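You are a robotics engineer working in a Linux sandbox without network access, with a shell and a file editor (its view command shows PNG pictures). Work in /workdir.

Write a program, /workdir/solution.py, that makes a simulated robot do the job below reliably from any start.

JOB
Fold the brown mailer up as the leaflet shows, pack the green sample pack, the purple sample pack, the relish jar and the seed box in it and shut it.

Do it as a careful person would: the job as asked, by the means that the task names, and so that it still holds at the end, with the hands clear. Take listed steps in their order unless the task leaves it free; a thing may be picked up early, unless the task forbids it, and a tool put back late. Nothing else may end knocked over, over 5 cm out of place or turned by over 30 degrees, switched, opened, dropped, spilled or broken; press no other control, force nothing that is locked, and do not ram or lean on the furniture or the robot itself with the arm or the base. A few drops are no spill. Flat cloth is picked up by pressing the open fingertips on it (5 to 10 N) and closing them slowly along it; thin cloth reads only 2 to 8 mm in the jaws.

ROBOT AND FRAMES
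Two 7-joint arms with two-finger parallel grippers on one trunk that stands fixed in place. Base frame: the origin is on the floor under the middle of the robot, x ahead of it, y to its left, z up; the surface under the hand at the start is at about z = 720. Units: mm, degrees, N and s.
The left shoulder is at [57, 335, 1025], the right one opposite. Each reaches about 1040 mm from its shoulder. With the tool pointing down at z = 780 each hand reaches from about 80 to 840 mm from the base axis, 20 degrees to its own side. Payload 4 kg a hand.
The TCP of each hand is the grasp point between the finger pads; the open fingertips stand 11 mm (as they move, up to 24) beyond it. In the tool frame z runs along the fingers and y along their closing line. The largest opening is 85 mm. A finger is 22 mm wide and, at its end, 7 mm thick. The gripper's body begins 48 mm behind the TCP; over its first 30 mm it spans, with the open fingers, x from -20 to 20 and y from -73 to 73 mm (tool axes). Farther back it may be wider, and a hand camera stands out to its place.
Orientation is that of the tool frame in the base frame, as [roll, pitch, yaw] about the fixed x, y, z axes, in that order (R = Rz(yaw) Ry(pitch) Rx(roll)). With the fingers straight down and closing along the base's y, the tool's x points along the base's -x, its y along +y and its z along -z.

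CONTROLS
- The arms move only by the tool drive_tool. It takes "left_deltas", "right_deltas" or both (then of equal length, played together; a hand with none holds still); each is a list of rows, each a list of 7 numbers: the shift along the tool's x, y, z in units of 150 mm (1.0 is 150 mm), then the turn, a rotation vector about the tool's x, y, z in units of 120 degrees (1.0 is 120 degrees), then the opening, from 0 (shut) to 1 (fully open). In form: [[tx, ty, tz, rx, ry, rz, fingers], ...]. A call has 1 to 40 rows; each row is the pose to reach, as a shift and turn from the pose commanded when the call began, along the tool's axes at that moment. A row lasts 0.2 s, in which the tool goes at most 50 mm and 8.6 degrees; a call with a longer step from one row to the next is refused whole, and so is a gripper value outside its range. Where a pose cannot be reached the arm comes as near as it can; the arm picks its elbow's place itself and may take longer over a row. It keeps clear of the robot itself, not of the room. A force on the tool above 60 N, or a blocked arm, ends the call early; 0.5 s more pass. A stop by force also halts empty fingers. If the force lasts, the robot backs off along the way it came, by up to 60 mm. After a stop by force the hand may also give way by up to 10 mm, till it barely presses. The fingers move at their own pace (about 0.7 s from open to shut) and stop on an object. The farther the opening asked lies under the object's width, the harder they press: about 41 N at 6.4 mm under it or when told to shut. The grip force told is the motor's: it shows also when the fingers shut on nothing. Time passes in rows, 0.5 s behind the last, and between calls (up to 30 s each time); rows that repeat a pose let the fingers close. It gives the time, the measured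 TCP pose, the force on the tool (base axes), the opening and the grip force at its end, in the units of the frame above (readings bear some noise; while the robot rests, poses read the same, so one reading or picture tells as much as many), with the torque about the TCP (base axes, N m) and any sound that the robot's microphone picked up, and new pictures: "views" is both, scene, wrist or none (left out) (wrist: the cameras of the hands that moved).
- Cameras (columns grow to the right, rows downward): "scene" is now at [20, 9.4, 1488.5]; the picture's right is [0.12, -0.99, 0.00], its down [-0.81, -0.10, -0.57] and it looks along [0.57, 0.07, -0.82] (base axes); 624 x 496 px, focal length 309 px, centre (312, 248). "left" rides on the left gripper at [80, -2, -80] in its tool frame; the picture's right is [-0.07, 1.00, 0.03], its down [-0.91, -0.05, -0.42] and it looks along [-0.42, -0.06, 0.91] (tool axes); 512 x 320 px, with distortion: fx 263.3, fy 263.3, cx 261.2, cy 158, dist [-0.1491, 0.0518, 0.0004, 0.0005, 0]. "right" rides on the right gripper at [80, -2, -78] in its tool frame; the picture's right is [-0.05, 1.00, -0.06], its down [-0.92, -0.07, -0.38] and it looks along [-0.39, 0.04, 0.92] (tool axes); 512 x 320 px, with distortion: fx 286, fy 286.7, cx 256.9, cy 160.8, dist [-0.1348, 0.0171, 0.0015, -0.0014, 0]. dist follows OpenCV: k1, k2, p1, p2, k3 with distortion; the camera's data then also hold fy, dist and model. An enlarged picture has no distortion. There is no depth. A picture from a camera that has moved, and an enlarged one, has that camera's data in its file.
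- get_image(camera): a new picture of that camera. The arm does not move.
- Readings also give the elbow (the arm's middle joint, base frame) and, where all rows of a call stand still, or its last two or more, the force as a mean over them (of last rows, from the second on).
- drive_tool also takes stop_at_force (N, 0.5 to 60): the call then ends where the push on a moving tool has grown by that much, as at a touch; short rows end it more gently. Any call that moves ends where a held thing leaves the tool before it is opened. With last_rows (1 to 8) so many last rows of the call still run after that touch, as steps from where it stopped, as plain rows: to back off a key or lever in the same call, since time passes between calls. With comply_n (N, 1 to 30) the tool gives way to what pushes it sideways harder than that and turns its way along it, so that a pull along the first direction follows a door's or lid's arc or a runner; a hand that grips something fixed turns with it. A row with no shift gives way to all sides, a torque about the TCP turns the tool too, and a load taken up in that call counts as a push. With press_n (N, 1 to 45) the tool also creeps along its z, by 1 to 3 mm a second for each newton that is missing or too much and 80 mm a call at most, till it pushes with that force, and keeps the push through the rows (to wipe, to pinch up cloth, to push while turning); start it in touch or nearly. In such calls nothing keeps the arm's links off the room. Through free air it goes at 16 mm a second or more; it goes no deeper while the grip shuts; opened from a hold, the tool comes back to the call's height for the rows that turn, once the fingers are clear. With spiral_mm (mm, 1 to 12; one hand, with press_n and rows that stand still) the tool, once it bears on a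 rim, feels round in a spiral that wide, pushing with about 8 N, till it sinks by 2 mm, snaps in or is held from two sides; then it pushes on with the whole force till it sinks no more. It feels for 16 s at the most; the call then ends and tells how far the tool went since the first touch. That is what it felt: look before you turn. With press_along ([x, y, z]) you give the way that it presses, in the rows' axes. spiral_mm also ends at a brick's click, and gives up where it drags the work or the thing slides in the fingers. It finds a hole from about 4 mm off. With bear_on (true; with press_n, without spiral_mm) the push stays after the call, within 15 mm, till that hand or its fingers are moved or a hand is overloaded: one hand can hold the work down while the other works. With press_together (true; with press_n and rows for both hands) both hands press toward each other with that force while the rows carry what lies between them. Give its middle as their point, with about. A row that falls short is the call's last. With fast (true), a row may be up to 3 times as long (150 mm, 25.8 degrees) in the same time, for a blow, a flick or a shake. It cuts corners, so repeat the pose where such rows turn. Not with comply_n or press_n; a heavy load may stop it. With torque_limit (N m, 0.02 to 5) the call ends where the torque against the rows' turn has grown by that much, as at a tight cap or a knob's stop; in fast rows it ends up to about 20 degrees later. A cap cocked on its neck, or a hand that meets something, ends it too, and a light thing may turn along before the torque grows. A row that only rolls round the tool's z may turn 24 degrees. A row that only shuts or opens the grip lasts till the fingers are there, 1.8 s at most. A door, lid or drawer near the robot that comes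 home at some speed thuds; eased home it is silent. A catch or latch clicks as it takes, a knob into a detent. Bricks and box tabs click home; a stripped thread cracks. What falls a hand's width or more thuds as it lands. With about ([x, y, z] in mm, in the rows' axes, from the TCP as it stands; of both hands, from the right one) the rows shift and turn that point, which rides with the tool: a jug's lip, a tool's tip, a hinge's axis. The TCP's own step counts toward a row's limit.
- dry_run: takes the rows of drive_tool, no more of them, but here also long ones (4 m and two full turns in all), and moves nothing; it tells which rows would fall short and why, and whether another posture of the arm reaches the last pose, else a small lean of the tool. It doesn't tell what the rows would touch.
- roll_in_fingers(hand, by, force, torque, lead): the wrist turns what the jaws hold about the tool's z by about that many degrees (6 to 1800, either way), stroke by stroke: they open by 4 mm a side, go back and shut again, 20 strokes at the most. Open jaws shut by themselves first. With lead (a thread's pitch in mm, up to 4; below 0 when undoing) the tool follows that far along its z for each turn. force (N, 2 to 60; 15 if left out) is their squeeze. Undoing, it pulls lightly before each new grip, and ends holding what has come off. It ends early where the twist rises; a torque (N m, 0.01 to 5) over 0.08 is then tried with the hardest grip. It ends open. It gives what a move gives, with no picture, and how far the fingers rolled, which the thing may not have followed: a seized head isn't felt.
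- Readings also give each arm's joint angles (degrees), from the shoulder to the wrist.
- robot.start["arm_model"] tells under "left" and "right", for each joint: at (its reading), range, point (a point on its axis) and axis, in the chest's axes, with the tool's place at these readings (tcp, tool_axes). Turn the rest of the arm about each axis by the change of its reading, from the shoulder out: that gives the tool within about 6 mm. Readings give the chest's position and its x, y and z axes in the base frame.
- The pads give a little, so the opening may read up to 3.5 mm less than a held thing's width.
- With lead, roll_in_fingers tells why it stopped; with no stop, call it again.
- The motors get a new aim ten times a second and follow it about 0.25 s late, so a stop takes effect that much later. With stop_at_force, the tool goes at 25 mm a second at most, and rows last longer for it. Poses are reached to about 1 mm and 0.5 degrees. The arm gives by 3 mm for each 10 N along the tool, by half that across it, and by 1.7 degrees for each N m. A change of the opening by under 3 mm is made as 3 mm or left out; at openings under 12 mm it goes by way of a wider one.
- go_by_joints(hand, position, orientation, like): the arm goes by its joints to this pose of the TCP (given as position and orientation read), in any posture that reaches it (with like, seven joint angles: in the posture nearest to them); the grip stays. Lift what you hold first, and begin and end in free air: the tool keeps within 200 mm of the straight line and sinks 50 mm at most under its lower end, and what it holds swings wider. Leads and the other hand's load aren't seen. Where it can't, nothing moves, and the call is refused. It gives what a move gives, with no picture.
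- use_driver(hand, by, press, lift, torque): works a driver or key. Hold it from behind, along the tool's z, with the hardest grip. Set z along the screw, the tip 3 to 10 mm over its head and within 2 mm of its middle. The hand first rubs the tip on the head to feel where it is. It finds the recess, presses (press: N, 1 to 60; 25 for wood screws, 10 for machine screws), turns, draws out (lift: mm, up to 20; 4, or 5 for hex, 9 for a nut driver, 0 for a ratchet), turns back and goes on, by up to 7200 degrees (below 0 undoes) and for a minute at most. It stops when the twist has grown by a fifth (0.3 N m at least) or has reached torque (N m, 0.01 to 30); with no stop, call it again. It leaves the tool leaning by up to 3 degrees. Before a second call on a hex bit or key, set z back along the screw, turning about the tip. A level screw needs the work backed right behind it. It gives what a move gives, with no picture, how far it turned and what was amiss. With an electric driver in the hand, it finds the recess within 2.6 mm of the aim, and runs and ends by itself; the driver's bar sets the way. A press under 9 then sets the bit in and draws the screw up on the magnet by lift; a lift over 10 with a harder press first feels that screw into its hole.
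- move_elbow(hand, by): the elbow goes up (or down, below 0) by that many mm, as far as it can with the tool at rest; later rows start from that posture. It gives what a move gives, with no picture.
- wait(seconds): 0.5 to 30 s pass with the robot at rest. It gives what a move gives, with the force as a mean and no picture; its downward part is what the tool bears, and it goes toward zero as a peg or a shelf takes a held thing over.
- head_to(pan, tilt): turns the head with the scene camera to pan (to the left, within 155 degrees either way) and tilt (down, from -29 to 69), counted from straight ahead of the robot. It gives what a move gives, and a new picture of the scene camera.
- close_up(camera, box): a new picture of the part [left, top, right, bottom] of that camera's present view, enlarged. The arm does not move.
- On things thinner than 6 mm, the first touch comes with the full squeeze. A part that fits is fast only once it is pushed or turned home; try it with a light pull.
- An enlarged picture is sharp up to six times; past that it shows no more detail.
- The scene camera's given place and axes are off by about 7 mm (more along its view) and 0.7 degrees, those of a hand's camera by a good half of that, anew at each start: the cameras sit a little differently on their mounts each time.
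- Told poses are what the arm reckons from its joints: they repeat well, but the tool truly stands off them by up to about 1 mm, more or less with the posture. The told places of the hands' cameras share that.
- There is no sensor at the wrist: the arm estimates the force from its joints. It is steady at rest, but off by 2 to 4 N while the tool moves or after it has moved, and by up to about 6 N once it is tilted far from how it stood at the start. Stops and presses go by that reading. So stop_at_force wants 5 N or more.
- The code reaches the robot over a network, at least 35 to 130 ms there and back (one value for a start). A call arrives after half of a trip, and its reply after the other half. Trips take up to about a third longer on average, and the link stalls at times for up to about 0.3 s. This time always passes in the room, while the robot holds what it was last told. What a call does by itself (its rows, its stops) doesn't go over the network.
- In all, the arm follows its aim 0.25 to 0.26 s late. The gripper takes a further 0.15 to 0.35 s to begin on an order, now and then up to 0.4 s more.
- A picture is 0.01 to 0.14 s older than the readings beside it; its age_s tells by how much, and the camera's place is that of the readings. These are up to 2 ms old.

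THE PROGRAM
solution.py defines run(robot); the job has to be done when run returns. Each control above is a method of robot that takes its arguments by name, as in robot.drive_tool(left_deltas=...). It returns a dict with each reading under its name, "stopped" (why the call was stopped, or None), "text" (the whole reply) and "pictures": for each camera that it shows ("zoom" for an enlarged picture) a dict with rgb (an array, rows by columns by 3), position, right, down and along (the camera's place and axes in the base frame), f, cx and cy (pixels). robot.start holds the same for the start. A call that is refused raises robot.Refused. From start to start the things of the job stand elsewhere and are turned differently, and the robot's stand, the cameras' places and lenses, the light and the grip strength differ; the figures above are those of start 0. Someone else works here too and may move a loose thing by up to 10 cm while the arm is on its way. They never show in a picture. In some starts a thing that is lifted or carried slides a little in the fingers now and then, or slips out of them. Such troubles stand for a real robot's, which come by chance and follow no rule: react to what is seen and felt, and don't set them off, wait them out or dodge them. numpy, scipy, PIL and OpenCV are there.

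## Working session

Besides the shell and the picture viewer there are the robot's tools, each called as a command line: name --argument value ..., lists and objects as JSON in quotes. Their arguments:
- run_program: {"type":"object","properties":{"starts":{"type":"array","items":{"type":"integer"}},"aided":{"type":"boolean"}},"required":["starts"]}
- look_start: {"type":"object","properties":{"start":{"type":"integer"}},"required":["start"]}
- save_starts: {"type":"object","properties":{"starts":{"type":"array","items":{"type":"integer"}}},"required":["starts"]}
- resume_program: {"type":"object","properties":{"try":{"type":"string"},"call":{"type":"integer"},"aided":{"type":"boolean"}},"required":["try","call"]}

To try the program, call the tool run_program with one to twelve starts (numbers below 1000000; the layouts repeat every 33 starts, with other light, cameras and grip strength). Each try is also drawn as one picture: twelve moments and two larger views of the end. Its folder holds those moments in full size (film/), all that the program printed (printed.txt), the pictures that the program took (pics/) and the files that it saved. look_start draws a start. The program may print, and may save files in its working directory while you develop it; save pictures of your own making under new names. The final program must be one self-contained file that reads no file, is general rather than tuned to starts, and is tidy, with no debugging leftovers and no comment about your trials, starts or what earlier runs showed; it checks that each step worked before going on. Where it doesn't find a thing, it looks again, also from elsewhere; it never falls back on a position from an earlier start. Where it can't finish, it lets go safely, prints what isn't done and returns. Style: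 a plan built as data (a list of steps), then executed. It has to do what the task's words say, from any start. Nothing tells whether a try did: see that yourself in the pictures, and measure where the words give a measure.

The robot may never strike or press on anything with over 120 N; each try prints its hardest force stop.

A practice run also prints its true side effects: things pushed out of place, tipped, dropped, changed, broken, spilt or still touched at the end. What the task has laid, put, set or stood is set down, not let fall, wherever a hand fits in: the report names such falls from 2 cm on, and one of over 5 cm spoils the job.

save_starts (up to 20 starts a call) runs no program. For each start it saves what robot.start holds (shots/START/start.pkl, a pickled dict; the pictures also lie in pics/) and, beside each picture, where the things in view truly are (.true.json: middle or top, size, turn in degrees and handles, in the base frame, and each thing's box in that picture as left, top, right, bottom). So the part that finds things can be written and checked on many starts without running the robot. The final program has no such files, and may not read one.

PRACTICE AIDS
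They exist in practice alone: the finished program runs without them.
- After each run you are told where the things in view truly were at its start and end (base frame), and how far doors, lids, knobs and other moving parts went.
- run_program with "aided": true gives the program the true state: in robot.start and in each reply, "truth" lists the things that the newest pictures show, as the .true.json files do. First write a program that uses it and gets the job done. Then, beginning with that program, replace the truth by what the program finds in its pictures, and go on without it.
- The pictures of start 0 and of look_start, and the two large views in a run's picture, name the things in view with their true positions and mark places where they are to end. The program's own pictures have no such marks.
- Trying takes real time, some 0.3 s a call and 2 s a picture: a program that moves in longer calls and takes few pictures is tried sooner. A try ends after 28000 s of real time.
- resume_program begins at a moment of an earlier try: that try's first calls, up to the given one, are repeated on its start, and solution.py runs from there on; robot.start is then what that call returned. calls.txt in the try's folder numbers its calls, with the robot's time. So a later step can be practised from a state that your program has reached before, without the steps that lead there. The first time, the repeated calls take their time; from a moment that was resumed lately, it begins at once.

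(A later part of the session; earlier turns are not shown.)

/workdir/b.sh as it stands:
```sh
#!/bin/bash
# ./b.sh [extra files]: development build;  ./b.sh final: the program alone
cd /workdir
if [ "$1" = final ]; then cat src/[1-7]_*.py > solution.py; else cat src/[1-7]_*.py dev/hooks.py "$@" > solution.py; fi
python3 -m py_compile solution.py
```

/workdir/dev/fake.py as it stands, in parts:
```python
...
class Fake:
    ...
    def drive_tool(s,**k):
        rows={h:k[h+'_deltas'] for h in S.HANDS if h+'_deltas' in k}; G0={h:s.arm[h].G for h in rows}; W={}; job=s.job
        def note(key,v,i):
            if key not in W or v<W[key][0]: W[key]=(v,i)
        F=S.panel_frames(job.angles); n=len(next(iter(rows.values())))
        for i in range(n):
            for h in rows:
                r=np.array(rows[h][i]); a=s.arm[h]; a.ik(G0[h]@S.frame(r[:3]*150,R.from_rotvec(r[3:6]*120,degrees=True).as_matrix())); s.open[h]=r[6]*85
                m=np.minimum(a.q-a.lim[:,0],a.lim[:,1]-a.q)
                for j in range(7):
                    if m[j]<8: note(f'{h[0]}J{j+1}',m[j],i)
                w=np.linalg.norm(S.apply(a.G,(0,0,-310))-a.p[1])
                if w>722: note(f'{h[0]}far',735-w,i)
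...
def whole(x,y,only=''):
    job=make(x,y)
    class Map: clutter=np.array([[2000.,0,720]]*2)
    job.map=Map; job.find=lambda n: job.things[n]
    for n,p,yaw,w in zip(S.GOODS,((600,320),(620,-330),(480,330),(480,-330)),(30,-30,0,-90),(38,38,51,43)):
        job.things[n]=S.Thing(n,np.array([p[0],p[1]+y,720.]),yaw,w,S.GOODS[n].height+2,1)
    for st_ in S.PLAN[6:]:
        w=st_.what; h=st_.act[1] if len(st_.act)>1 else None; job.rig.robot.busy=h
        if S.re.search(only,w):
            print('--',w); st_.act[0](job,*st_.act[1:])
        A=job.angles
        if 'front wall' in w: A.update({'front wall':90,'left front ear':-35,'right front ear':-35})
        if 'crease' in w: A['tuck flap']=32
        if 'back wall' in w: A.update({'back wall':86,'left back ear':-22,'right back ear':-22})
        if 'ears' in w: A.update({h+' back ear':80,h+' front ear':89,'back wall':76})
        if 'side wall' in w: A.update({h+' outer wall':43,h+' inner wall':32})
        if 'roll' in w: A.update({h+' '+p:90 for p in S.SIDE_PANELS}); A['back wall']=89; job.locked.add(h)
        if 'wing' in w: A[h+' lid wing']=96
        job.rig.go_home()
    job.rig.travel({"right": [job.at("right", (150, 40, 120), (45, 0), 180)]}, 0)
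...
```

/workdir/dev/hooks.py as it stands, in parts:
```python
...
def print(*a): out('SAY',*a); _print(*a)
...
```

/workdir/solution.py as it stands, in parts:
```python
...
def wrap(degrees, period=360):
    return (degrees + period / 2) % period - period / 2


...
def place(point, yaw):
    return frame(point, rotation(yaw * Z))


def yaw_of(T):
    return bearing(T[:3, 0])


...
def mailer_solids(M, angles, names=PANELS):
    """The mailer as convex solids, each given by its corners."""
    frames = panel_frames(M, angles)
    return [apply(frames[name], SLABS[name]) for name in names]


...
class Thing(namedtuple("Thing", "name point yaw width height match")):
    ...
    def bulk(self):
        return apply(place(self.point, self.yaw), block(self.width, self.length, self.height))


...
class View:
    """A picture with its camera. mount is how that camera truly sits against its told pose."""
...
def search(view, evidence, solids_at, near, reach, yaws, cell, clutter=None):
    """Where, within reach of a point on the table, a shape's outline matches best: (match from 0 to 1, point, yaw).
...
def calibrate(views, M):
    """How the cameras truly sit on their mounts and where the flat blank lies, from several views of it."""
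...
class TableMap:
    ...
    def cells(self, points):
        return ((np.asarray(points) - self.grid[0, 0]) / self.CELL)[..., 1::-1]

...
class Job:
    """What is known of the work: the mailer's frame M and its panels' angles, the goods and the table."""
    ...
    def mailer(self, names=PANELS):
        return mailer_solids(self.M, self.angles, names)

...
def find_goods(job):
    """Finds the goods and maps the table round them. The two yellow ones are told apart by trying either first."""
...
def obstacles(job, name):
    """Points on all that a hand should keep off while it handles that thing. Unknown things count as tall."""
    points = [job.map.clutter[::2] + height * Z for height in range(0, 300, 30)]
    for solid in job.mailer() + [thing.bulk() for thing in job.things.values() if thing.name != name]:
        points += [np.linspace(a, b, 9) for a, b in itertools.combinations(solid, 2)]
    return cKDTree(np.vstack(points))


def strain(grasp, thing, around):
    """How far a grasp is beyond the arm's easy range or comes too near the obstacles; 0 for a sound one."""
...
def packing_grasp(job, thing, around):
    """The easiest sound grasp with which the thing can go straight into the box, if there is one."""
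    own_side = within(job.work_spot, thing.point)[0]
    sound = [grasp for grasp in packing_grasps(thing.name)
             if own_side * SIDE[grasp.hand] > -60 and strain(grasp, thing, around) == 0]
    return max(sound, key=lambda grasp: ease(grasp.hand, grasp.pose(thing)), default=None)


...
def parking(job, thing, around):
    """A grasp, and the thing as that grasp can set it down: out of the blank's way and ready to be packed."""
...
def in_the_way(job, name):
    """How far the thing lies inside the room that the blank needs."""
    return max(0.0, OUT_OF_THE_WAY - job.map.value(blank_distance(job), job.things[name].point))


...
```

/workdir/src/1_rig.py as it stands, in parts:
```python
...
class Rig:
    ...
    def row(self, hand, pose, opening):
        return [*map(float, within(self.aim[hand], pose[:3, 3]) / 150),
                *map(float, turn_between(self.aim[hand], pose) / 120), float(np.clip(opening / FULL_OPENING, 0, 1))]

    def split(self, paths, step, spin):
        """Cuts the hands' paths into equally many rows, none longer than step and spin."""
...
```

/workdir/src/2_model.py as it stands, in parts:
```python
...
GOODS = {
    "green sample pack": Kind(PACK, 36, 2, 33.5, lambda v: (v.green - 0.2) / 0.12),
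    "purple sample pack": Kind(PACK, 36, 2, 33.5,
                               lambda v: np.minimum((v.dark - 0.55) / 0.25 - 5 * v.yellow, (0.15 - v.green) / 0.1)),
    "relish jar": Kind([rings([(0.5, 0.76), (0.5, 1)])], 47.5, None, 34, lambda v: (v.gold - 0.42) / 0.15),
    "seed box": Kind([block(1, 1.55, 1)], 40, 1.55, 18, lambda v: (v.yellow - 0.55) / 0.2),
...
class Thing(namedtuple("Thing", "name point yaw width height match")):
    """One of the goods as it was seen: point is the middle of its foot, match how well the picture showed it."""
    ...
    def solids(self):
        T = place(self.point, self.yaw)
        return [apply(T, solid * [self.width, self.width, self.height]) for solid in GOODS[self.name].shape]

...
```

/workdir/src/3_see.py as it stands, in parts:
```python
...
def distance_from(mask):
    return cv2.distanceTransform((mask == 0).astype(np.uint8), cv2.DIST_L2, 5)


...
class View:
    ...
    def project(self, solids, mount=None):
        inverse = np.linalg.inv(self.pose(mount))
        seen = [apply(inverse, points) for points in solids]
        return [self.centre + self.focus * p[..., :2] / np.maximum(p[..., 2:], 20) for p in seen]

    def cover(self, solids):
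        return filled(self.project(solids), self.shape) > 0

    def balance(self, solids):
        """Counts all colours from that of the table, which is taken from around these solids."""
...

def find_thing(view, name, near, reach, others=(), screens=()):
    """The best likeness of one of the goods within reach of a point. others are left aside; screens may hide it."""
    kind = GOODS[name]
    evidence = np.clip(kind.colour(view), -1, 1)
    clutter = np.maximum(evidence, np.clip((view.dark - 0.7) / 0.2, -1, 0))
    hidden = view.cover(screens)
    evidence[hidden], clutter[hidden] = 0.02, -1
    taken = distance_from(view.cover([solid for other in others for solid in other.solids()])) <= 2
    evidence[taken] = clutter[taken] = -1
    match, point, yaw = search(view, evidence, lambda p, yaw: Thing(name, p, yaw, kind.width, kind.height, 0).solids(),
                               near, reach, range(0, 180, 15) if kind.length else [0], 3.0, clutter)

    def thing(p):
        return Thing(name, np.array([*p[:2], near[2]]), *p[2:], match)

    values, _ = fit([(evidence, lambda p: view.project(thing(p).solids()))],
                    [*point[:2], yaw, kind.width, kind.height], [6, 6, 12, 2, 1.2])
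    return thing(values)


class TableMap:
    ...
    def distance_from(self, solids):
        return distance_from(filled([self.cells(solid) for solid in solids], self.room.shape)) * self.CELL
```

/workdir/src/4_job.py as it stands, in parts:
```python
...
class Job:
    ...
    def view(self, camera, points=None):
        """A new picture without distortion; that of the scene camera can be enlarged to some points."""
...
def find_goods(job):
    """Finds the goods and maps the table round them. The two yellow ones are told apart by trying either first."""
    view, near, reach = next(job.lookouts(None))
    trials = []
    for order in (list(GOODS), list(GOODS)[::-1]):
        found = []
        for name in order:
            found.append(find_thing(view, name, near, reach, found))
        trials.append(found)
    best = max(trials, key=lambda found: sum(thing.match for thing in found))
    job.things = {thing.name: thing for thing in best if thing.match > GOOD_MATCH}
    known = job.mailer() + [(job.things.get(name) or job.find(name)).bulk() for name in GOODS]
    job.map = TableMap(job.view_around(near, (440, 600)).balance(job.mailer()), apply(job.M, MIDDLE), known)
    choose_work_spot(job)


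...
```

```bash
cd /workdir; sed -i 's/F=S.panel_frames(job.angles)/F=S.panel_frames(np.eye(4),job.angles)/' dev/fake.py && ./b.sh final && time python3 dev/fake.py 505 -20 B 2>&1 | cut -c1-220
```

```text
-- turn the blank's front to the robot
-- raise the front wall
17s pry:889<raise_front:905 n5 lB:base=5@4
18s pry:890<raise_front:905 n6 lB:base=5@0 hands=17@5
22s pry:891<raise_front:905 n16 hands=19@0
23s pry:892<raise_front:905 n4 lB:base=5@0
30s raise_front:910 n24 hands=26@23
40s raise_front:912 n11 hands=26@0
-- draw the blank near
48s front_wall_held:843<slide_to:855 n1 rB:fW=0@0
48s front_wall_held:846<slide_to:855 n1 rB:fW=0@0
51s slide_to:857 n8 rB:fW=0@6
51s front_wall_held:848<slide_to:855 n1 rB:fW=0@0
-- crease the tuck flap
63s pry:888<crease_tuck:920 n16 rfar=10@13
64s pry:889<crease_tuck:920 n5 lB:lid=3@4
66s pry:890<crease_tuck:920 n6 lB:lid=3@0
71s pry:892<crease_tuck:920 n4 lB:lid=3@1
74s crease_tuck:921 n10 rfar=5@3
-- raise the back wall
83s raise_back:938 n4 ltable=-1@3
-- slide the mailer back
125s front_wall_held:843<slide_to:855 n1 rB:fW=0@0
125s front_wall_held:846<slide_to:855 n1 rB:fW=0@0
127s slide_to:857 n8 rB:fW=0@6
128s front_wall_held:848<slide_to:855 n1 rB:fW=0@0
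-- fold the left ears in
136s front_wall_held:843<fold_ears:959 n1 rB:fW=0@0
137s front_wall_held:846<fold_ears:959 n2 rB:fW=0@0
156s fold_ears:966 n22 lB:fW=5@21 lB:LfE=6@21
159s fold_ears:967 n14 lB:fW=5@0 lB:LfE=6@0
160s front_wall_held:848<fold_ears:959 n2 rB:fW=0@0
165s go_home:255 n10 lJ5=-4@9
-- fold the right ears in
169s front_wall_held:843<fold_ears:959 n1 lB:fW=0@0
170s front_wall_held:846<fold_ears:959 n2 lB:fW=0@0
174s fold_ears:965 n16 rB:RlidWg=0@15
179s fold_ears:966 n22 rB:RlidWg=0@0
189s fold_ears:966 n22 rB:fW=5@21
192s fold_ears:967 n14 rB:fW=5@0
193s front_wall_held:848<fold_ears:959 n2 lB:fW=0@0
198s go_home:255 n10 rJ5=-4@9
-- raise the left side wall
202s front_wall_held:843<raise_side:978 n1 rB:fW=0@0
202s front_wall_held:846<raise_side:978 n2 rB:fW=0@0
206s pry:889<raise_side:980 n2 rB:fW=0@0
207s pry:890<raise_side:980 n6 rB:fW=0@0
213s pry:892<raise_side:980 n4 rB:fW=0@0
222s front_wall_held:848<raise_side:978 n2 rB:fW=0@0
-- raise the right side wall
231s front_wall_held:843<raise_side:978 n1 lB:fW=0@0
232s front_wall_held:846<raise_side:978 n2 lB:fW=0@0
235s pry:889<raise_side:980 n2 lB:fW=0@0
237s pry:890<raise_side:980 n6 lB:fW=0@0
242s pry:892<raise_side:980 n4 lB:fW=0@0
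251s front_wall_held:848<raise_side:978 n2 lB:fW=0@0
-- roll the left inner wall in
260s front_wall_held:843<roll_side:1009 n1 rB:fW=0@0
261s front_wall_held:846<roll_side:1009 n2 rB:fW=0@0
262s roll_side:1012 n1 rB:fW=1@0
294s roll_side:1031 n11 lB:LfE=2@5
302s front_wall_held:848<roll_side:1009 n3 rB:fW=0@0
-- roll the right inner wall in
311s front_wall_held:843<roll_side:1009 n1 lB:fW=0@0
312s front_wall_held:846<roll_side:1009 n2 lB:fW=0@0
322s roll_side:1015 n8 rB:RiW=0@4
324s roll_side:1016 n10 rB:RiW=0@0
337s roll_side:1022 n11 rB:RiW=0@4 rB:RoW=3@7 rB:RWt=0@7
340s roll_side:1024 n10 rB:RiW=0@0
344s roll_side:1031 n11 rB:RiW=1@5
345s roll_side:1032 n1 rB:RiW=5@0
346s roll_side:1033 n2 hands=26@1
347s roll_side:1036 n1 hands=29@0 rB:tuck=3@0
350s roll_side:1039 n15 hands=28@1 rB:tuck=2@14
352s front_wall_held:848<roll_side:1009 n2 lB:fW=0@0
-- pack the green sample pack
Traceback (most recent call last):
  File "/workdir/dev/fake.py", line 120, in <module>
    whole(float(sys.argv[1]),float(sys.argv[2]),*sys.argv[4:])
    ~~~~~^^^^^^^^^^^^^^^^^^^^^^^^^^^^^^^^^^^^^^^^^^^^^^^^^^^^^
  File "/workdir/dev/fake.py", line 107, in whole
    print('--',w); st_.act[0](job,*st_.act[1:])
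                   ~~~~~~~~~~^^^^^^^^^^^^^^^^^^
  File "/workdir/solution.py", line 1307, in pack
    set_down(job, in_slot(job, pick(job, thing, grasp), grasp.turn), PACKING[name].entry)
                               ~~~~^^^^^^^^^^^^^^^^^^^
  File "/workdir/solution.py", line 1218, in pick
    seen = job.look_for(thing.name, job.view(hand).balance(job.mailer() + thing.solids()), thing.point, (30, 30))
                                    ~~~~~~~~^^^^^^
  File "/workdir/solution.py", line 642, in view
    reply = self.rig.call("close_up", camera=camera, box=[int(side) for side in box])
  File "/workdir/solution.py", line 172, in call
    reply = getattr(self.robot, control)(**arguments)
            ~~~~~~~^^^^^^^^^^^^^^^^^^^^^
AttributeError: 'Fake' object has no attribute 'close_up'
real	0m16.684s
user	0m16.316s
sys	0m0.526s
```

```bash
cd /workdir && python3 - <<'E'
s=open('dev/fake.py').read()
s=s.replace("job.map=Map; job.find=lambda n: job.things[n]","job.map=Map; job.find=lambda n: job.things[n]\n    class V:\n        def balance(s,*a): return s\n    job.view=lambda *a:V(); job.look_for=lambda n,*a: job.things[n]")
open('dev/fake.py','w').write(s)
E
python3 dev/fake.py 505 -20 TB 'pack|wing|shut' 2>&1 | grep -v "B:fW=0@0$" | cut -c1-220; python3 - <<'E'
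import pickle
d=pickle.load(open('/workdir/runs/035_start3/data.pkl','rb'))
def show(x,ind=0,depth=0):
    if isinstance(x,dict):
        for k,v in x.items():
            print(' '*ind+str(k),type(v).__name__, getattr(v,'shape',len(v) if hasattr(v,'__len__') else v))
            if depth<1 and isinstance(v,dict): show(v,ind+2,depth+1)
if isinstance(d,list):
    print(len(d)); 
    for e in d: print([ (k if not isinstance(v,(str,int)) else (k,v)) for k,v in e.items()] if isinstance(e,dict) else [x if isinstance(x,str) else type(x).__name__ for x in e])
else: show(d)
E
```

```text
-- pack the green sample pack
-- pack the purple sample pack
36s set_down:1267<pack:1307 n21 rB:RWt=1@19 rB:RiW=0@20 rB:RoW=3@20
36s set_down:1272<pack:1307 n1 rB:RoW=3@0 rT:RWt=2@0 rB:RWt=0@0 rT:RiW=0@0 rB:RiW=1@0
38s set_down:1274<pack:1307 n6 rT:RWt=2@0 rT:RiW=0@0
-- pack the relish jar
55s set_down:1267<pack:1307 n20 l:gree=0@17 l:purp=1@14
56s set_down:1272<pack:1307 n1 l:gree=0@0 l:purp=0@0
58s set_down:1274<pack:1307 n6 l:gree=0@0 l:purp=0@0
-- pack the seed box
74s set_down:1267<pack:1307 n18 r:gree=0@11 r:purp=0@9
75s set_down:1272<pack:1307 n1 r:gree=0@0 r:purp=0@0
77s set_down:1274<pack:1307 n6 r:gree=0@0 r:purp=0@0
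-- fold the left wing of the lid
83s front_wall_held:843<fold_wing:1073 n1 rT:fW=0@0 rB:fW=3@0
84s front_wall_held:846<fold_wing:1073 n2 rT:fW=0@0 rB:fW=0@0 r:seed=4@1
92s fold_wing:1075 n23 lT:lid=2@22
102s fold_wing:1077 n14 lT:lid=2@0
-- fold the right wing of the lid
111s front_wall_held:843<fold_wing:1073 n1 lT:fW=0@0 lB:fW=3@0
112s front_wall_held:846<fold_wing:1073 n2 lT:fW=0@0 lB:fW=0@0 l:seed=4@1
120s fold_wing:1075 n23 rT:RlidWg=0@1 rT:lid=2@22 rB:RlidWg=4@22
130s fold_wing:1077 n14 rT:lid=2@0 rB:RlidWg=4@0
-- tuck the flap in and shut the lid
139s front_wall_held:843<shut_lid:1109 n1 lT:fW=0@0 lB:fW=3@0
140s front_wall_held:846<shut_lid:1109 n2 lT:fW=0@0 lB:fW=0@0 l:seed=4@1
146s fold_tuck:1088<shut_lid:1111 n13 rT:tuck=0@0 rB:tuck=5@11
148s fold_tuck:1089<shut_lid:1111 n7 rB:tuck=5@0 rT:tuck=0@4
155s shut_lid:1113 n16 rT:tuck=0@2 rT:lid=0@13 rB:tuck=0@14
163s shut_lid:1114 n20 lT:bW=0@19
169s shut_lid:1116 n29 rT:lid=0@0 rT:tuck=0@0 rB:tuck=0@4 rT:fW=2@28
172s shut_lid:1117 n14 rT:fW=0@0
186s shut_lid:1121 n8 rT:lid=0@0
19
[('tag', 'base'), ('cam', 'scene'), 'pic', 'truth']
[('tag', 'all'), ('cam', 'scene'), 'pic', 'truth', 'poses', 'table']
[('tag', 'blank'), ('cam', 'scene'), 'pic', 'truth', 'poses', 'table']
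[('tag', 'item0'), ('cam', 'scene'), 'pic', 'truth', 'poses', 'table']
[('tag', 'item1'), ('cam', 'scene'), 'pic', 'truth', 'poses', 'table']
[('tag', 'item2'), ('cam', 'scene'), 'pic', 'truth', 'poses', 'table']
[('tag', 'item3'), ('cam', 'scene'), 'pic', 'truth', 'poses', 'table']
[('tag', 'cal0'), ('cam', 'left'), 'pic', 'truth', 'poses', 'table']
[('tag', 'cal0'), ('cam', 'right'), 'pic', 'truth', 'poses', 'table']
[('tag', 'cal1'), ('cam', 'left'), 'pic', 'truth', 'poses', 'table']
[('tag', 'cal1'), ('cam', 'right'), 'pic', 'truth', 'poses', 'table']
[('tag', 'near0'), ('cam', 'left'), 'pic', 'truth', 'poses', 'table']
[('tag', 'held0'), ('cam', 'left'), 'pic', 'truth', 'poses', 'table']
[('tag', 'near1'), ('cam', 'left'), 'pic', 'truth', 'poses', 'table']
[('tag', 'held1'), ('cam', 'left'), 'pic', 'truth', 'poses', 'table']
[('tag', 'near2'), ('cam', 'right'), 'pic', 'truth', 'poses', 'table']
[('tag', 'held2'), ('cam', 'right'), 'pic', 'truth', 'poses', 'table']
[('tag', 'near3'), ('cam', 'right'), 'pic', 'truth', 'poses', 'table']
[('tag', 'held3'), ('cam', 'right'), 'pic', 'truth', 'poses', 'table']
```

```bash
cd /workdir && cat > dev/off.py <<'E'
"""offline: find_goods, map, work spot, parking on the pictures of run 035"""
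import sys,pickle,time,numpy as np,cv2
sys.path.insert(0,'/workdir')
import solution as S
np.set_printoptions(precision=1,suppress=True,linewidth=200)
def dec(p):
    p=dict(p)
    if p['rgb'].ndim<3: p['rgb']=cv2.imdecode(p['rgb'],1)
    return p
def draw(job,extra=[]):
    m=job.map; im=np.dstack([np.clip(m.room*3,0,255)]*3).astype(np.uint8); im=cv2.resize(im,None,fx=2,fy=2,interpolation=0)
    def P(p): return np.round(m.cells(p)*2).astype(np.int32)
    for p in P(m.clutter): cv2.circle(im,tuple(map(int,p)),1,(0,0,255),-1)
    for M,c in ((job.M,(0,140,200)),(job.work_spot,(200,140,0))):
        for s in S.mailer_solids(M,S.FLAT): cv2.polylines(im,[cv2.convexHull(P(s))],1,c)
    for t in job.things.values(): cv2.polylines(im,[cv2.convexHull(P(t.bulk()))],1,(0,160,0),2)
    for a,b in extra: cv2.polylines(im,[cv2.convexHull(P(a.bulk()))],1,(200,0,200),1); cv2.line(im,tuple(map(int,P(a.point))),tuple(map(int,P(b.point))),(200,0,200))
    return im[::-1,::-1]
def plan(job):
    ex=[]
    for n in S.GOODS:
        t=job.things[n]; t0=time.time(); ar=S.obstacles(job,n); w=S.in_the_way(job,n); g=S.packing_grasp(job,t,ar)
        if w or not g:
            try:
                g,p=S.parking(job,t,ar); job.things[n]=p; ex.append((t,p))
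                print('  park',n[:4],f'way{w:.0f}',t.point[:2],f'y{t.yaw:.0f}',tuple(g[:4]),f'strain{S.strain(g,t,ar):.0f}','->',p.point[:2],f'y{p.yaw:.0f} {time.time()-t0:.1f}s')
            except S.Trouble as e: print('  FAIL',e,t.point,f'{time.time()-t0:.1f}s')
    for n in S.GOODS:
        if not S.packing_grasp(job,job.things[n],S.obstacles(job,n)): print('  later no grasp',n)
    return ex
if __name__=='__main__':
  ims=[]
  for s in sys.argv[1:]:
    D=pickle.load(open(f'/workdir/runs/035_start{s}/data.pkl','rb')); st=pickle.load(open(f'/workdir/shots/{s}/start.pkl','rb'))
    class R: start=st
    job=S.Job(R); V=lambda e,m=None: S.View(dec(e['pic']),e['cam'],job.mounts[e['cam']])
    T={}; 
    for e in D: T.setdefault(e['tag'],[]).append(e)
    job.M[2,3]=720; v=V(T['base'][0]).balance(job.mailer()); t0=time.time()
    m,p,y=S.search(v,v.card,lambda p,yaw:S.mailer_solids(S.place(p,yaw),job.angles),(600,0,720),(300,420),range(0,360,4),5.0)
    tm=[t for t in T['all'][0]['truth'] if t['name']=='brown mailer'][0]
    print(s,f'seek {m:.2f}',p[:2]-tm['centre'][:2],S.wrap(y-tm['yaw']),f'{time.time()-t0:.1f}s'); job.M=S.place(p,y); job.M[2,3]=T['all'][0]['table']; t0=time.time()
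    job.mounts,job.M,oe=S.calibrate([V(e).balance(job.mailer()) for e in T['cal0']+T['cal1']+T['blank']],job.M)
    print('  cal',f'{oe:.2f}',job.M[:2,3]-tm['centre'][:2],f"{S.wrap(S.yaw_of(job.M)-tm['yaw']):.1f} {time.time()-t0:.1f}s")
    job.view_around=lambda *a: V(T['all'][0]); t0=time.time()
    S.find_goods(job); print('  spot',job.work_spot[:2,3],f'{time.time()-t0:.1f}s')
    for n,t in job.things.items():
        x=min([x for x in T['all'][0]['truth'] if n.endswith(x['name'])],key=lambda x:np.linalg.norm(x['centre'][:2]-t.point[:2]))
        print('  ',n[:4],t.point[:2]-x['centre'][:2],f"y{S.wrap(t.yaw-x['yaw'],180):.0f} w{t.width-x['size'][0]:.1f} m{t.match:.2f}",end=';')
    print()
    ims.append(draw(job,plan(job)))
  while len(ims)%3: ims.append(ims[0]*0)
  cv2.imwrite('/tmp/m.png',np.vstack([np.hstack(ims[i:i+3]) for i in range(0,len(ims),3)]))
E
python3 dev/off.py 3 7 9 18 20 27
```

```text
3 seek 0.89 [24.  9.] -2.0 0.4s/workdir/solution.py:364: RuntimeWarning: invalid value encountered in cast
  cv2.fillConvexPoly(mask, cv2.convexHull(np.round(corners * 16).astype(np.int32)), 1, shift=4)
Traceback (most recent call last):
  File "/workdir/dev/off.py", line 43, in <module>
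    job.mounts,job.M,oe=S.calibrate([V(e).balance(job.mailer()) for e in T['cal0']+T['cal1']+T['blank']],job.M)
                        ~~~~~~~~~~~^^^^^^^^^^^^^^^^^^^^^^^^^^^^^^^^^^^^^^^^^^^^^^^^^^^^^^^^^^^^^^^^^^^^^^^^^^^^
  File "/workdir/solution.py", line 507, in calibrate
    values, on_edge = fit([sight(view) for view in views], [*M[:2, 3], yaw_of(M)] + [0] * 6 * len(cameras), spread,
                      ~~~^^^^^^^^^^^^^^^^^^^^^^^^^^^^^^^^^^^^^^^^^^^^^^^^^^^^^^^^^^^^^^^^^^^^^^^^^^^^^^^^^^^^^^^^^^
  File "/workdir/solution.py", line 476, in fit
    marks = rim(outlines, evidence.shape)
  File "/workdir/solution.py", line 450, in rim
    count = min(int(length / 3 + 0.7), 200)
                ~~~^^^^^^^^^^^^^^^^^^
ValueError: cannot convert float NaN to integer
```

```bash
cd /workdir && python3 - <<'E'
import pickle
D=pickle.load(open('runs/035_start3/data.pkl','rb'))
for e in D[:9]: print(e['tag'],e.get('table'),e['pic']['rgb'].shape,e['pic']['f'])
E
```

```text
base None (496, 624, 3) 302.9
all None (496, 624, 3) 478.6
blank None (496, 624, 3) 1062.0
item0 None (496, 624, 3) 2223.9
item1 None (496, 624, 3) 1853.2
item2 None (496, 624, 3) 2454.9
item3 None (496, 624, 3) 2077.3
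cal0 717.1382323260718 (320, 512, 3) 208.2
cal0 717.1382323260718 (320, 512, 3) 217.0
```

```bash
cd /workdir && sed -i "s/job.M\[2,3\]=T\['all'\]\[0\]\['table'\]/job.M[2,3]=T['cal0'][0]['table']/" dev/off.py && python3 dev/off.py 3 7 9 18 20 27
```

```text
3 seek 0.89 [24.  9.] -2.0 0.4s
  cal 0.93 [0.3 0.2] -0.4 0.5s
  spot [505. -70.] 0.5s
   gree [-0.1 -0.9] y1 w-2.7 m0.69;   purp [-0.1 -0.8] y-0 w-0.2 m0.79;   reli [0.7 2.3] y27 w1.3 m0.62;   seed [-0.5  1.3] y4 w-1.8 m0.63;
  park gree way0 [814.9 279.1] y86 ('left', 270, -15, 0) strain0 -> [750. 200.] y-360 0.1s
  park reli way49 [848.7 -75.7] y0 ('right', 0, -40, 0) strain0 -> [ 840. -250.] y30 0.1s
  park seed way36 [ 726.5 -331.7] y30 ('right', 0, 0, 0) strain0 -> [ 750. -370.] y90 0.0s
7 seek 0.89 [ 3. -6.] -2.0 0.5s
  cal 0.91 [ 0.1 -0.2] -0.4 0.5s
  spot [485. -40.] 0.5s
   seed [1.9 0.6] y15 w0.2 m0.63;   reli [-4.1 -2.9] y-51 w0.1 m0.63;   purp [-0.5  2.1] y1 w-0.7 m0.73;   gree [ 0.6 -0.7] y1 w-1.8 m0.64;
  park seed way0 [ 866.9 -276.4] y161 ('right', 180, -28, 0) strain0 -> [ 495. -400.] y-90 0.3s
9 seek 0.91 [11.  2.] 0.0 0.4s
  cal 0.92 [-0.7  0.7] 0.0 0.5s
  spot [485.  30.] 0.5s
   gree [0.8 1.4] y-1 w-0.9 m0.64;   purp [0.5 0.7] y-0 w1.5 m0.79;   reli [-0.7 -0.1] y56 w1.2 m0.82;   seed [1.2 1.8] y-1 w-1.4 m0.75;
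  park gree way0 [ 844.8 -128.6] y78 ('right', 270, -28, 0) strain1 -> [ 810. -160.] y-270 0.1s
  park reli way13 [681.3 468.9] y-0 ('left', 0, 0, 0) strain0 -> [660. 500.] y-90 0.1s
  park seed way82 [ 593.2 -141.2] y92 ('right', 270, -50, 0) strain8 -> [390. 350.] y-180 0.3s
18 seek 0.89 [-8. 10.] 0.0 0.4s
  cal 0.90 [-0.2  0.3] -0.1 0.5sTraceback (most recent call last):
  File "/workdir/solution.py", line 172, in call
    reply = getattr(self.robot, control)(**arguments)
            ~~~~~~~^^^^^^^^^^^^^^^^^^^^^
AttributeError: type object 'R' has no attribute 'drive_tool'

During handling of the above exception, another exception occurred:

Traceback (most recent call last):
  File "/workdir/dev/off.py", line 46, in <module>
    S.find_goods(job); print('  spot',job.work_spot[:2,3],f'{time.time()-t0:.1f}s')
    ~~~~~~~~~~~~^^^^^
  File "/workdir/solution.py", line 760, in find_goods
    known = job.mailer() + [(job.things.get(name) or job.find(name)).bulk() for name in GOODS]
                                                     ~~~~~~~~^^^^^^
  File "/workdir/solution.py", line 702, in find
    for view, near, reach in self.lookouts(name):
                             ~~~~~~~~~~~~~^^^^^^
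  File "/workdir/solution.py", line 696, in lookouts
    self.rig.travel({hand: [leaning(point + 310 * Z, 0, -20, FULL_OPENING)]}, FULL_OPENING)
    ~~~~~~~~~~~~~~~^^^^^^^^^^^^^^^^^^^^^^^^^^^^^^^^^^^^^^^^^^^^^^^^^^^^^^^^^^^^^^^^^^^^^^^^
  File "/workdir/solution.py", line 239, in travel
    self.drive({hand: [from_posture(p) for p in path[1:]] for hand, path in paths.items()}, 49, 8.5,
    ~~~~~~~~~~^^^^^^^^^^^^^^^^^^^^^^^^^^^^^^^^^^^^^^^^^^^^^^^^^^^^^^^^^^^^^^^^^^^^^^^^^^^^^^^^^^^^^^
  File "/workdir/solution.py", line 210, in drive
    reply = self.call("drive_tool", **{hand + "_deltas": [self.row(hand, *station) for station in p]
  File "/workdir/solution.py", line 173, in call
    except self.robot.Refused as refusal:
           ^^^^^^^^^^^^^^^^^^
AttributeError: type object 'R' has no attribute 'Refused'
```

```bash
cd /workdir && cat > dev/off2.py <<'E'
import sys; sys.path.insert(0,'/workdir/dev')
from off import *
rows=[]
for s in sys.argv[1:]:
    D=pickle.load(open(f'/workdir/runs/035_start{s}/data.pkl','rb')); st=pickle.load(open(f'/workdir/shots/{s}/start.pkl','rb'))
    class R: start=st
    job=S.Job(R); V=lambda e,m=None: S.View(dec(e['pic']),e['cam'],job.mounts[e['cam']])
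    T={}
    for e in D: T.setdefault(e['tag'],[]).append(e)
    tr=T['all'][0]['truth']; tm=[t for t in tr if t['name']=='brown mailer'][0]
    job.M=S.place((*tm['centre'][:2],T['cal0'][0]['table']),tm['yaw'])
    job.mounts,job.M,oe=S.calibrate([V(e).balance(job.mailer()) for e in T['cal0']+T['cal1']+T['blank']],job.M)
    v=V(T['all'][0]).balance(job.mailer()); rgb=dec(T['all'][0]['pic'])['rgb']; row=[]
    for order in (list(S.GOODS),list(S.GOODS)[::-1]):
        f=[]
        for n in order: f.append(S.find_thing(v,n,np.array([660,0,job.table]),(360,520),f))
        print(s,[f"{t.name[:4]} {t.match:.2f} d{min(np.linalg.norm(x['centre'][:2]-t.point[:2]) for x in tr if t.name.endswith(x['name'])):.0f}" for t in f])
    for x in tr:
        if x['name'] in ('relish jar','seed box'):
            u,w=v.project([np.array(x['centre'])])[0].astype(int)
            row.append(cv2.resize(rgb[w-25:w+25,u-25:u+25],(200,200),interpolation=0))
            e=min([e for e in D if e['tag'].startswith('item')],key=lambda e:np.linalg.norm(V(e).project([np.array(x['centre'])])[0]-(312,248)))
            row.append(cv2.resize(dec(e['pic'])['rgb'][100:400,162:462],(200,200)))
    rows.append(np.hstack(row))
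cv2.imwrite('/tmp/m.png',np.vstack([np.hstack(rows[i:i+2]) for i in range(0,len(rows),2)])[...,::-1])
E
python3 dev/off2.py 3 7 9 18 20 27
```

```text
3 ['gree 0.69 d1', 'purp 0.79 d1', 'reli 0.62 d2', 'seed 0.63 d1']
3 ['seed 0.63 d1', 'reli 0.62 d2', 'purp 0.79 d1', 'gree 0.69 d1']
7 ['gree 0.64 d1', 'purp 0.73 d2', 'reli 0.67 d534', 'seed 0.40 d793']
7 ['seed 0.63 d2', 'reli 0.62 d5', 'purp 0.73 d2', 'gree 0.64 d1']
9 ['gree 0.64 d2', 'purp 0.79 d1', 'reli 0.82 d1', 'seed 0.75 d2']
9 ['seed 0.75 d2', 'reli 0.82 d1', 'purp 0.79 d1', 'gree 0.64 d2']
18 ['gree 0.56 d2', 'purp 0.77 d2', 'reli 0.62 d180', 'seed 0.30 d191']
18 ['seed 0.71 d3', 'reli 0.48 d454', 'purp 0.77 d2', 'gree 0.20 d27']
20 ['gree 0.55 d2', 'purp 0.84 d2', 'reli 0.62 d0', 'seed 0.65 d2']
20 ['seed 0.65 d2', 'reli 0.62 d0', 'purp 0.84 d2', 'gree 0.55 d2']
27 ['gree 0.81 d3', 'purp 0.86 d2', 'reli 0.85 d4', 'seed 0.71 d4']
27 ['seed 0.71 d4', 'reli 0.85 d4', 'purp 0.86 d2', 'gree 0.81 d3']
```

View /tmp/m.png

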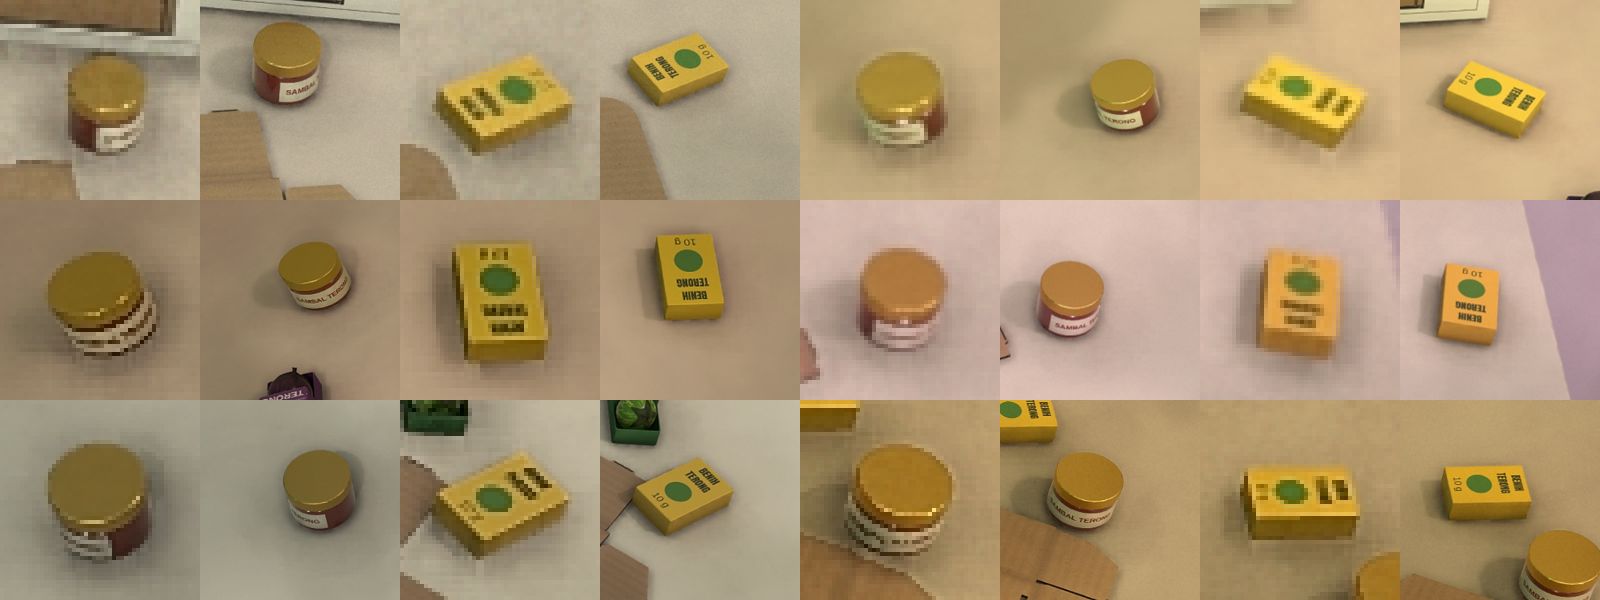

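```bash
cd /workdir && cat > dev/col.py <<'E'
import sys,glob,json; sys.path.insert(0,'/workdir/dev')
from off import *
R=[]
for d in sorted(glob.glob('shots/*'),key=lambda d:int(d.split('/')[1])):
    st=pickle.load(open(d+'/start.pkl','rb')); f=glob.glob(d+'/pics/*scene.true.json')[0]; tr=json.load(open(f))
    tr=tr if isinstance(tr,list) else tr.get('things')
    v=S.View(st['pictures']['scene'],'scene',np.zeros(6)); tm=[t for t in tr if t['name']=='brown mailer'][0]
    M=S.place((*tm['centre'][:2],tm['centre'][2]-1.5),tm['yaw']); sol=S.mailer_solids(M,S.FLAT); v.balance(sol); c=v.cover(sol)&(v.yellow>0.12)
    r=dict(s=int(d.split('/')[1]),cy=np.median(v.yellow[c]),cd=np.median(v.dark[c]),cr=-np.median(v.green[c]),cg=np.median(v.gold[c]),jar=np.nan,seed=np.nan,green=np.nan,purp=np.nan,jg=np.nan)
    for t in tr:
        if t['name'] in ('relish jar','seed box','sample pack'):
            p=np.array(t['centre'],float); p[2]=tm['centre'][2]+t['size'][2]*(0.9 if t['name']!='sample pack' else .6)
            u,w=np.round(v.project([p])[0]).astype(int); B=np.s_[w-9:w+10,u-9:u+10]
            if t['name']=='relish jar': r['jar']=np.percentile(v.gold[B],85); r['jg']=np.median(v.green[B][v.gold[B]>r['jar']*.8])
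            elif t['name']=='seed box': r['seed']=np.percentile(v.yellow[B],80)
            elif np.percentile(v.green[B],80)>.2: r['green']=np.percentile(v.green[B],80)
            else: r['purp']=np.percentile(v.dark[B],80)
    R.append(list(r.values()))
R=np.array(R); np.set_printoptions(precision=2); print(list(r)); print(R[np.argsort(R[:,5])])
for j in range(5,9):
    ok=np.isfinite(R[:,j])&(R[:,j]>0.3); print(list(r)[j],[f"{list(r)[i]} {np.corrcoef(R[ok,i],R[ok,j])[0,1]:.2f}" for i in range(1,5)])
E
python3 dev/col.py
```

```text
['s', 'cy', 'cd', 'cr', 'cg', 'jar', 'seed', 'green', 'purp', 'jg']
[[  7.     0.23   0.21   0.08   0.2    0.03   0.16   0.31   1.07  -0.01]
 [ 19.     0.21   0.21   0.13   0.14   0.08   0.62   0.33   1.    -0.07]
 [ 13.     0.25   0.24   0.15   0.18   0.14   0.69   0.27   0.97  -0.15]
 [ 32.     0.2    0.19   0.16   0.12   0.25   0.63    nan   0.99  -0.16]
 [  1.     0.18   0.22   0.21   0.07   0.34   0.     0.24   1.03  -0.21]
 [ 29.     0.22   0.18   0.09   0.17   0.36   0.67   0.32   1.34  -0.02]
 [ 18.     0.22   0.28   0.19   0.13   0.38   0.1     nan   1.03  -0.22]
 [  8.     0.18   0.29   0.16   0.1    0.42   0.6    0.26   1.13  -0.18]
 [ 31.     0.14   0.36   0.16   0.07   0.45   0.2     nan   1.19  -0.12]
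 [ 11.     0.23   0.27   0.1    0.18   0.46   0.68   0.21   1.42  -0.11]
 [ 24.     0.17   0.11   0.11   0.12   0.47   0.66   0.29   0.92  -0.14]
 [  3.     0.23   0.22   0.11   0.17   0.48   0.7    0.28   1.32  -0.17]
 [ 21.     0.22   0.18   0.18   0.13   0.49   0.84   0.29   0.96  -0.22]
 [ 17.     0.22   0.24   0.13   0.16   0.5    0.64   0.27   0.99  -0.14]
 [ 68.     0.21   0.27   0.19   0.12   0.51   0.68   0.29   1.07  -0.18]
 [  9.     0.33   0.4    0.12   0.27   0.51   0.78    nan   1.1   -0.09]
 [ 78.     0.23   0.37   0.1    0.18   0.52   0.64   0.32   1.37  -0.13]
 [160.     0.2    0.36   0.15   0.13   0.52   0.61   0.26   1.24  -0.16]
 [  6.     0.18   0.23   0.09   0.14   0.52   0.75   0.3    1.17  -0.1 ]
 [ 16.     0.21   0.23   0.16   0.13   0.52   0.7    0.34   1.02  -0.2 ]
 [  2.     0.26   0.26   0.14   0.18   0.53   0.71   0.27   0.98  -0.13]
 [  5.     0.19   0.14   0.14   0.12   0.54   0.69   0.28   1.16  -0.15]
 [ 25.     0.2    0.19   0.13   0.13   0.54   0.73   0.24   1.39  -0.14]
 [ 35.     0.22   0.31   0.11   0.16   0.54   0.7    0.39   1.06  -0.1 ]
 [ 20.     0.23   0.45   0.15   0.15   0.55   0.69    nan   0.83  -0.14]
 [ 14.     0.22   0.22   0.11   0.17   0.55   0.69   0.31   0.94  -0.08]
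 [ 26.     0.28   0.37   0.11   0.23   0.55   0.89   0.32   1.21  -0.11]
 [  0.     0.19   0.34   0.11   0.14   0.55   0.74   0.32   1.33  -0.16]
 [ 22.     0.21   0.35   0.16   0.13   0.56   0.74   0.32   1.19  -0.19]
 [ 15.     0.22   0.36   0.17   0.14   0.59   0.69   0.33   1.33  -0.21]
 [ 94.     0.26   0.24   0.11   0.21   0.59   0.49   0.22   1.08  -0.11]
 [127.     0.21   0.37   0.18   0.12   0.61   0.75   0.31   1.27  -0.2 ]
 [ 12.     0.25   0.24   0.1    0.2    0.63   0.76   0.41   1.39  -0.13]
 [ 23.     0.24   0.35   0.12   0.18   0.64   0.02   0.23   1.14  -0.12]
 [ 61.     0.23   0.16   0.11   0.18   0.64   0.68   0.23   0.89  -0.11]
 [ 10.     0.3    0.13   0.15   0.22   0.65   0.59   0.34   0.89  -0.17]
 [ 30.     0.25   0.22   0.12   0.19   0.65   0.75   0.43   1.21  -0.18]
 [ 45.     0.27   0.45   0.15   0.19   0.66   0.85   0.36   1.55  -0.17]
 [ 27.     0.25   0.25   0.13   0.19   0.68   0.82   0.36   1.06  -0.14]
 [  4.     0.22   0.35   0.11   0.17   0.69   0.62   0.47   1.25  -0.13]
 [ 28.     0.29   0.31   0.13   0.22   0.72   0.87   0.29   1.15  -0.12]]
jar ['cy 0.49', 'cd 0.19', 'cr -0.24', 'cg 0.51']
seed ['cy 0.31', 'cd 0.26', 'cr 0.03', 'cg 0.27']
green ['cy 0.13', 'cd 0.02', 'cr -0.21', 'cg 0.21']
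purp ['cy -0.01', 'cd 0.37', 'cr -0.21', 'cg 0.06']
```

```bash
cd /workdir && python3 - <<'E'
s=open('src/3_see.py').read()
old=s[s.index("def find_thing("):s.index("    def thing(p):")]
new='''def find_thing(view, name, near, reach, others=(), screens=()):
    """The best likeness of one of the goods within reach of a point. others are left aside; screens may hide it."""
    kind, hidden = GOODS[name], view.cover(screens)
    taken = distance_from(view.cover([solid for other in others for solid in other.solids()])) <= 2

    def likeness(paleness):
        colour = np.clip(kind.colour(view) + paleness, -1, 1)
        clutter = np.maximum(colour, np.clip((view.dark - 0.7) / 0.2, -1, 0))
        colour[hidden], clutter[hidden] = 0.02, -1
        colour[taken] = clutter[taken] = -1
        return (*search(view, colour, lambda p, yaw: Thing(name, p, yaw, kind.width, kind.height, 0).solids(), near,
                        reach, range(0, 180, 15) if kind.length else [0], 3.0, clutter), colour)

    match, point, yaw, evidence = max(map(likeness, (0, 0.6)), key=lambda found: found[0])

'''
open('src/3_see.py','w').write(s.replace(old,new))
s=open('src/4_job.py').read()
s=s.replace('''    trials = []
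    for order in (list(GOODS), list(GOODS)[::-1]):''','''    trials, names = [], list(GOODS)
    for order in (names, names[:2] + names[:1:-1]):''')
open('src/4_job.py','w').write(s)
E
./b.sh final; python3 dev/off.py 3 7 9 18 20 27
```

```text
3 seek 0.89 [24.  9.] -2.0 0.4s
  cal 0.93 [0.3 0.2] -0.4 0.5s
  spot [505. -70.] 0.8s
   gree [ 0.4 -0.9] y1 w-1.3 m0.77;   purp [-0.1 -0.8] y-0 w-0.2 m0.79;   reli [0.6 0.6] y27 w1.4 m0.73;   seed [-0.2  0.7] y2 w-1.6 m0.73;
  park gree way0 [815.4 279.1] y86 ('left', 270, -15, 0) strain0 -> [750. 200.] y-360 0.1s
  park reli way49 [848.6 -77.4] y0 ('right', 0, -40, 0) strain0 -> [ 840. -250.] y30 0.1s
  park seed way36 [ 726.8 -332.3] y28 ('right', 0, 0, 0) strain0 -> [ 750. -370.] y90 0.0s
7 seek 0.89 [ 3. -6.] -2.0 0.4s
  cal 0.91 [ 0.1 -0.2] -0.4 0.5s
  spot [485. -40.] 0.8s
   gree [ 0.8 -0.4] y1 w-0.8 m0.73;   purp [-0.8  2.2] y0 w0.2 m0.78;   reli [-2.8 -1.3] y-51 w-0.4 m0.71;   seed [1.3 0.4] y3 w-0.9 m0.74;
  park seed way0 [ 866.3 -276.6] y149 ('right', 180, -40, 0) strain0 -> [ 495. -400.] y-90 0.3s
9 seek 0.91 [11.  2.] 0.0 0.4s
  cal 0.92 [-0.7  0.7] 0.0 0.5s
  spot [485.  30.] 0.8s
   gree [1.9 1.4] y1 w0.2 m0.74;   purp [0.5 0.7] y-0 w1.5 m0.79;   reli [-0.7  0. ] y55 w1.7 m0.86;   seed [1.5 1.5] y-0 w-0.6 m0.81;
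  park gree way0 [ 845.9 -128.6] y80 ('right', 270, -28, 0) strain2 -> [ 810. -160.] y-270 0.1s
  park reli way13 [681.3 469. ] y-1 ('left', 0, 0, 0) strain0 -> [660. 500.] y-90 0.1s
  park seed way82 [ 593.5 -141.5] y93 ('right', 270, -50, 0) strain8 -> [390. 350.] y-180 0.3s
18 seek 0.89 [-8. 10.] 0.0 0.4s
  cal 0.90 [-0.2  0.3] -0.1 0.5s
  spot [505. -40.] 0.9s
   gree [-0.6  0.5] y-1 w-2.8 m0.71;   purp [ 0.1 -1.5] y0 w-0.2 m0.77;   seed [2.2 1.8] y-1 w-1.4 m0.82;   reli [0.7 5. ] y57 w2.3 m0.61;
  park gree way1 [737.4 309.5] y-6 ('left', 270, 0, 0) strain0 -> [750. 320.] y-360 0.1s
  park purp way0 [512.1 473.5] y102 ('left', 270, 0, 0) strain0 -> [480. 395.] y-360 0.1s
  FAIL there is no free place for the relish jar [ 663.7 -157.   719.8] 1.0s
  park seed way0 [ 774.2 -317.2] y76 ('right', 270, -50, 0) strain15 -> [330. 275.] y-150 0.2s
20 seek 0.84 [-7.  6.] 1.0 0.4s
  cal 0.90 [-1.  0.] 0.4 0.5s
  spot [505. -20.] 0.9s
   gree [-0.5  2.2] y-3 w-1.0 m0.70;   purp [0.2 2.4] y-2 w1.3 m0.84;   reli [-0.2 -0.1] y-31 w-1.1 m0.72;   seed [0.4 2.2] y-1 w-2.0 m0.75;
  park gree way26 [ 814.5 -275.8] y82 ('right', 270, -15, 0) strain0 -> [ 825. -340.] y-300 0.1s
  park purp way0 [985.2 120.4] y88 ('left', 270, -50, 0) strain0 -> [840. 140.] y-270 0.1s
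  park reli way82 [538.8 168.9] y-0 ('left', 0, 0, 0) strain0 -> [480. 305.] y-90 0.1s
  park seed way67 [ 719.4 -297.8] y29 ('right', 0, 0, 0) strain0 -> [ 720. -385.] y90 0.0s
27 seek 0.92 [ 5. -2.] -1.0 0.4s
  cal 0.90 [0.8 1.1] -0.2 0.5s
  spot [485. -60.] 0.9s
   gree [-2.1 -1.9] y-1 w-1.8 m0.81;   purp [-2.3 -0.6] y1 w-1.0 m0.86;   reli [0.9 3.6] y-70 w-1.3 m0.86;   seed [2.4 3.4] y-7 w1.4 m0.76;
  park purp way0 [626.7 257.4] y73 ('left', 270, 0, 0) strain0 -> [630. 260.] y-360 0.1s
  park reli way57 [ 685.9 -296.4] y0 ('right', 0, -15, 0) strain0 -> [ 735. -355.] y90 0.1s
  park seed way2 [ 773.4 -260.6] y174 ('right', 270, -28, 0) strain0 -> [ 375. -370.] y-180 0.1s
```

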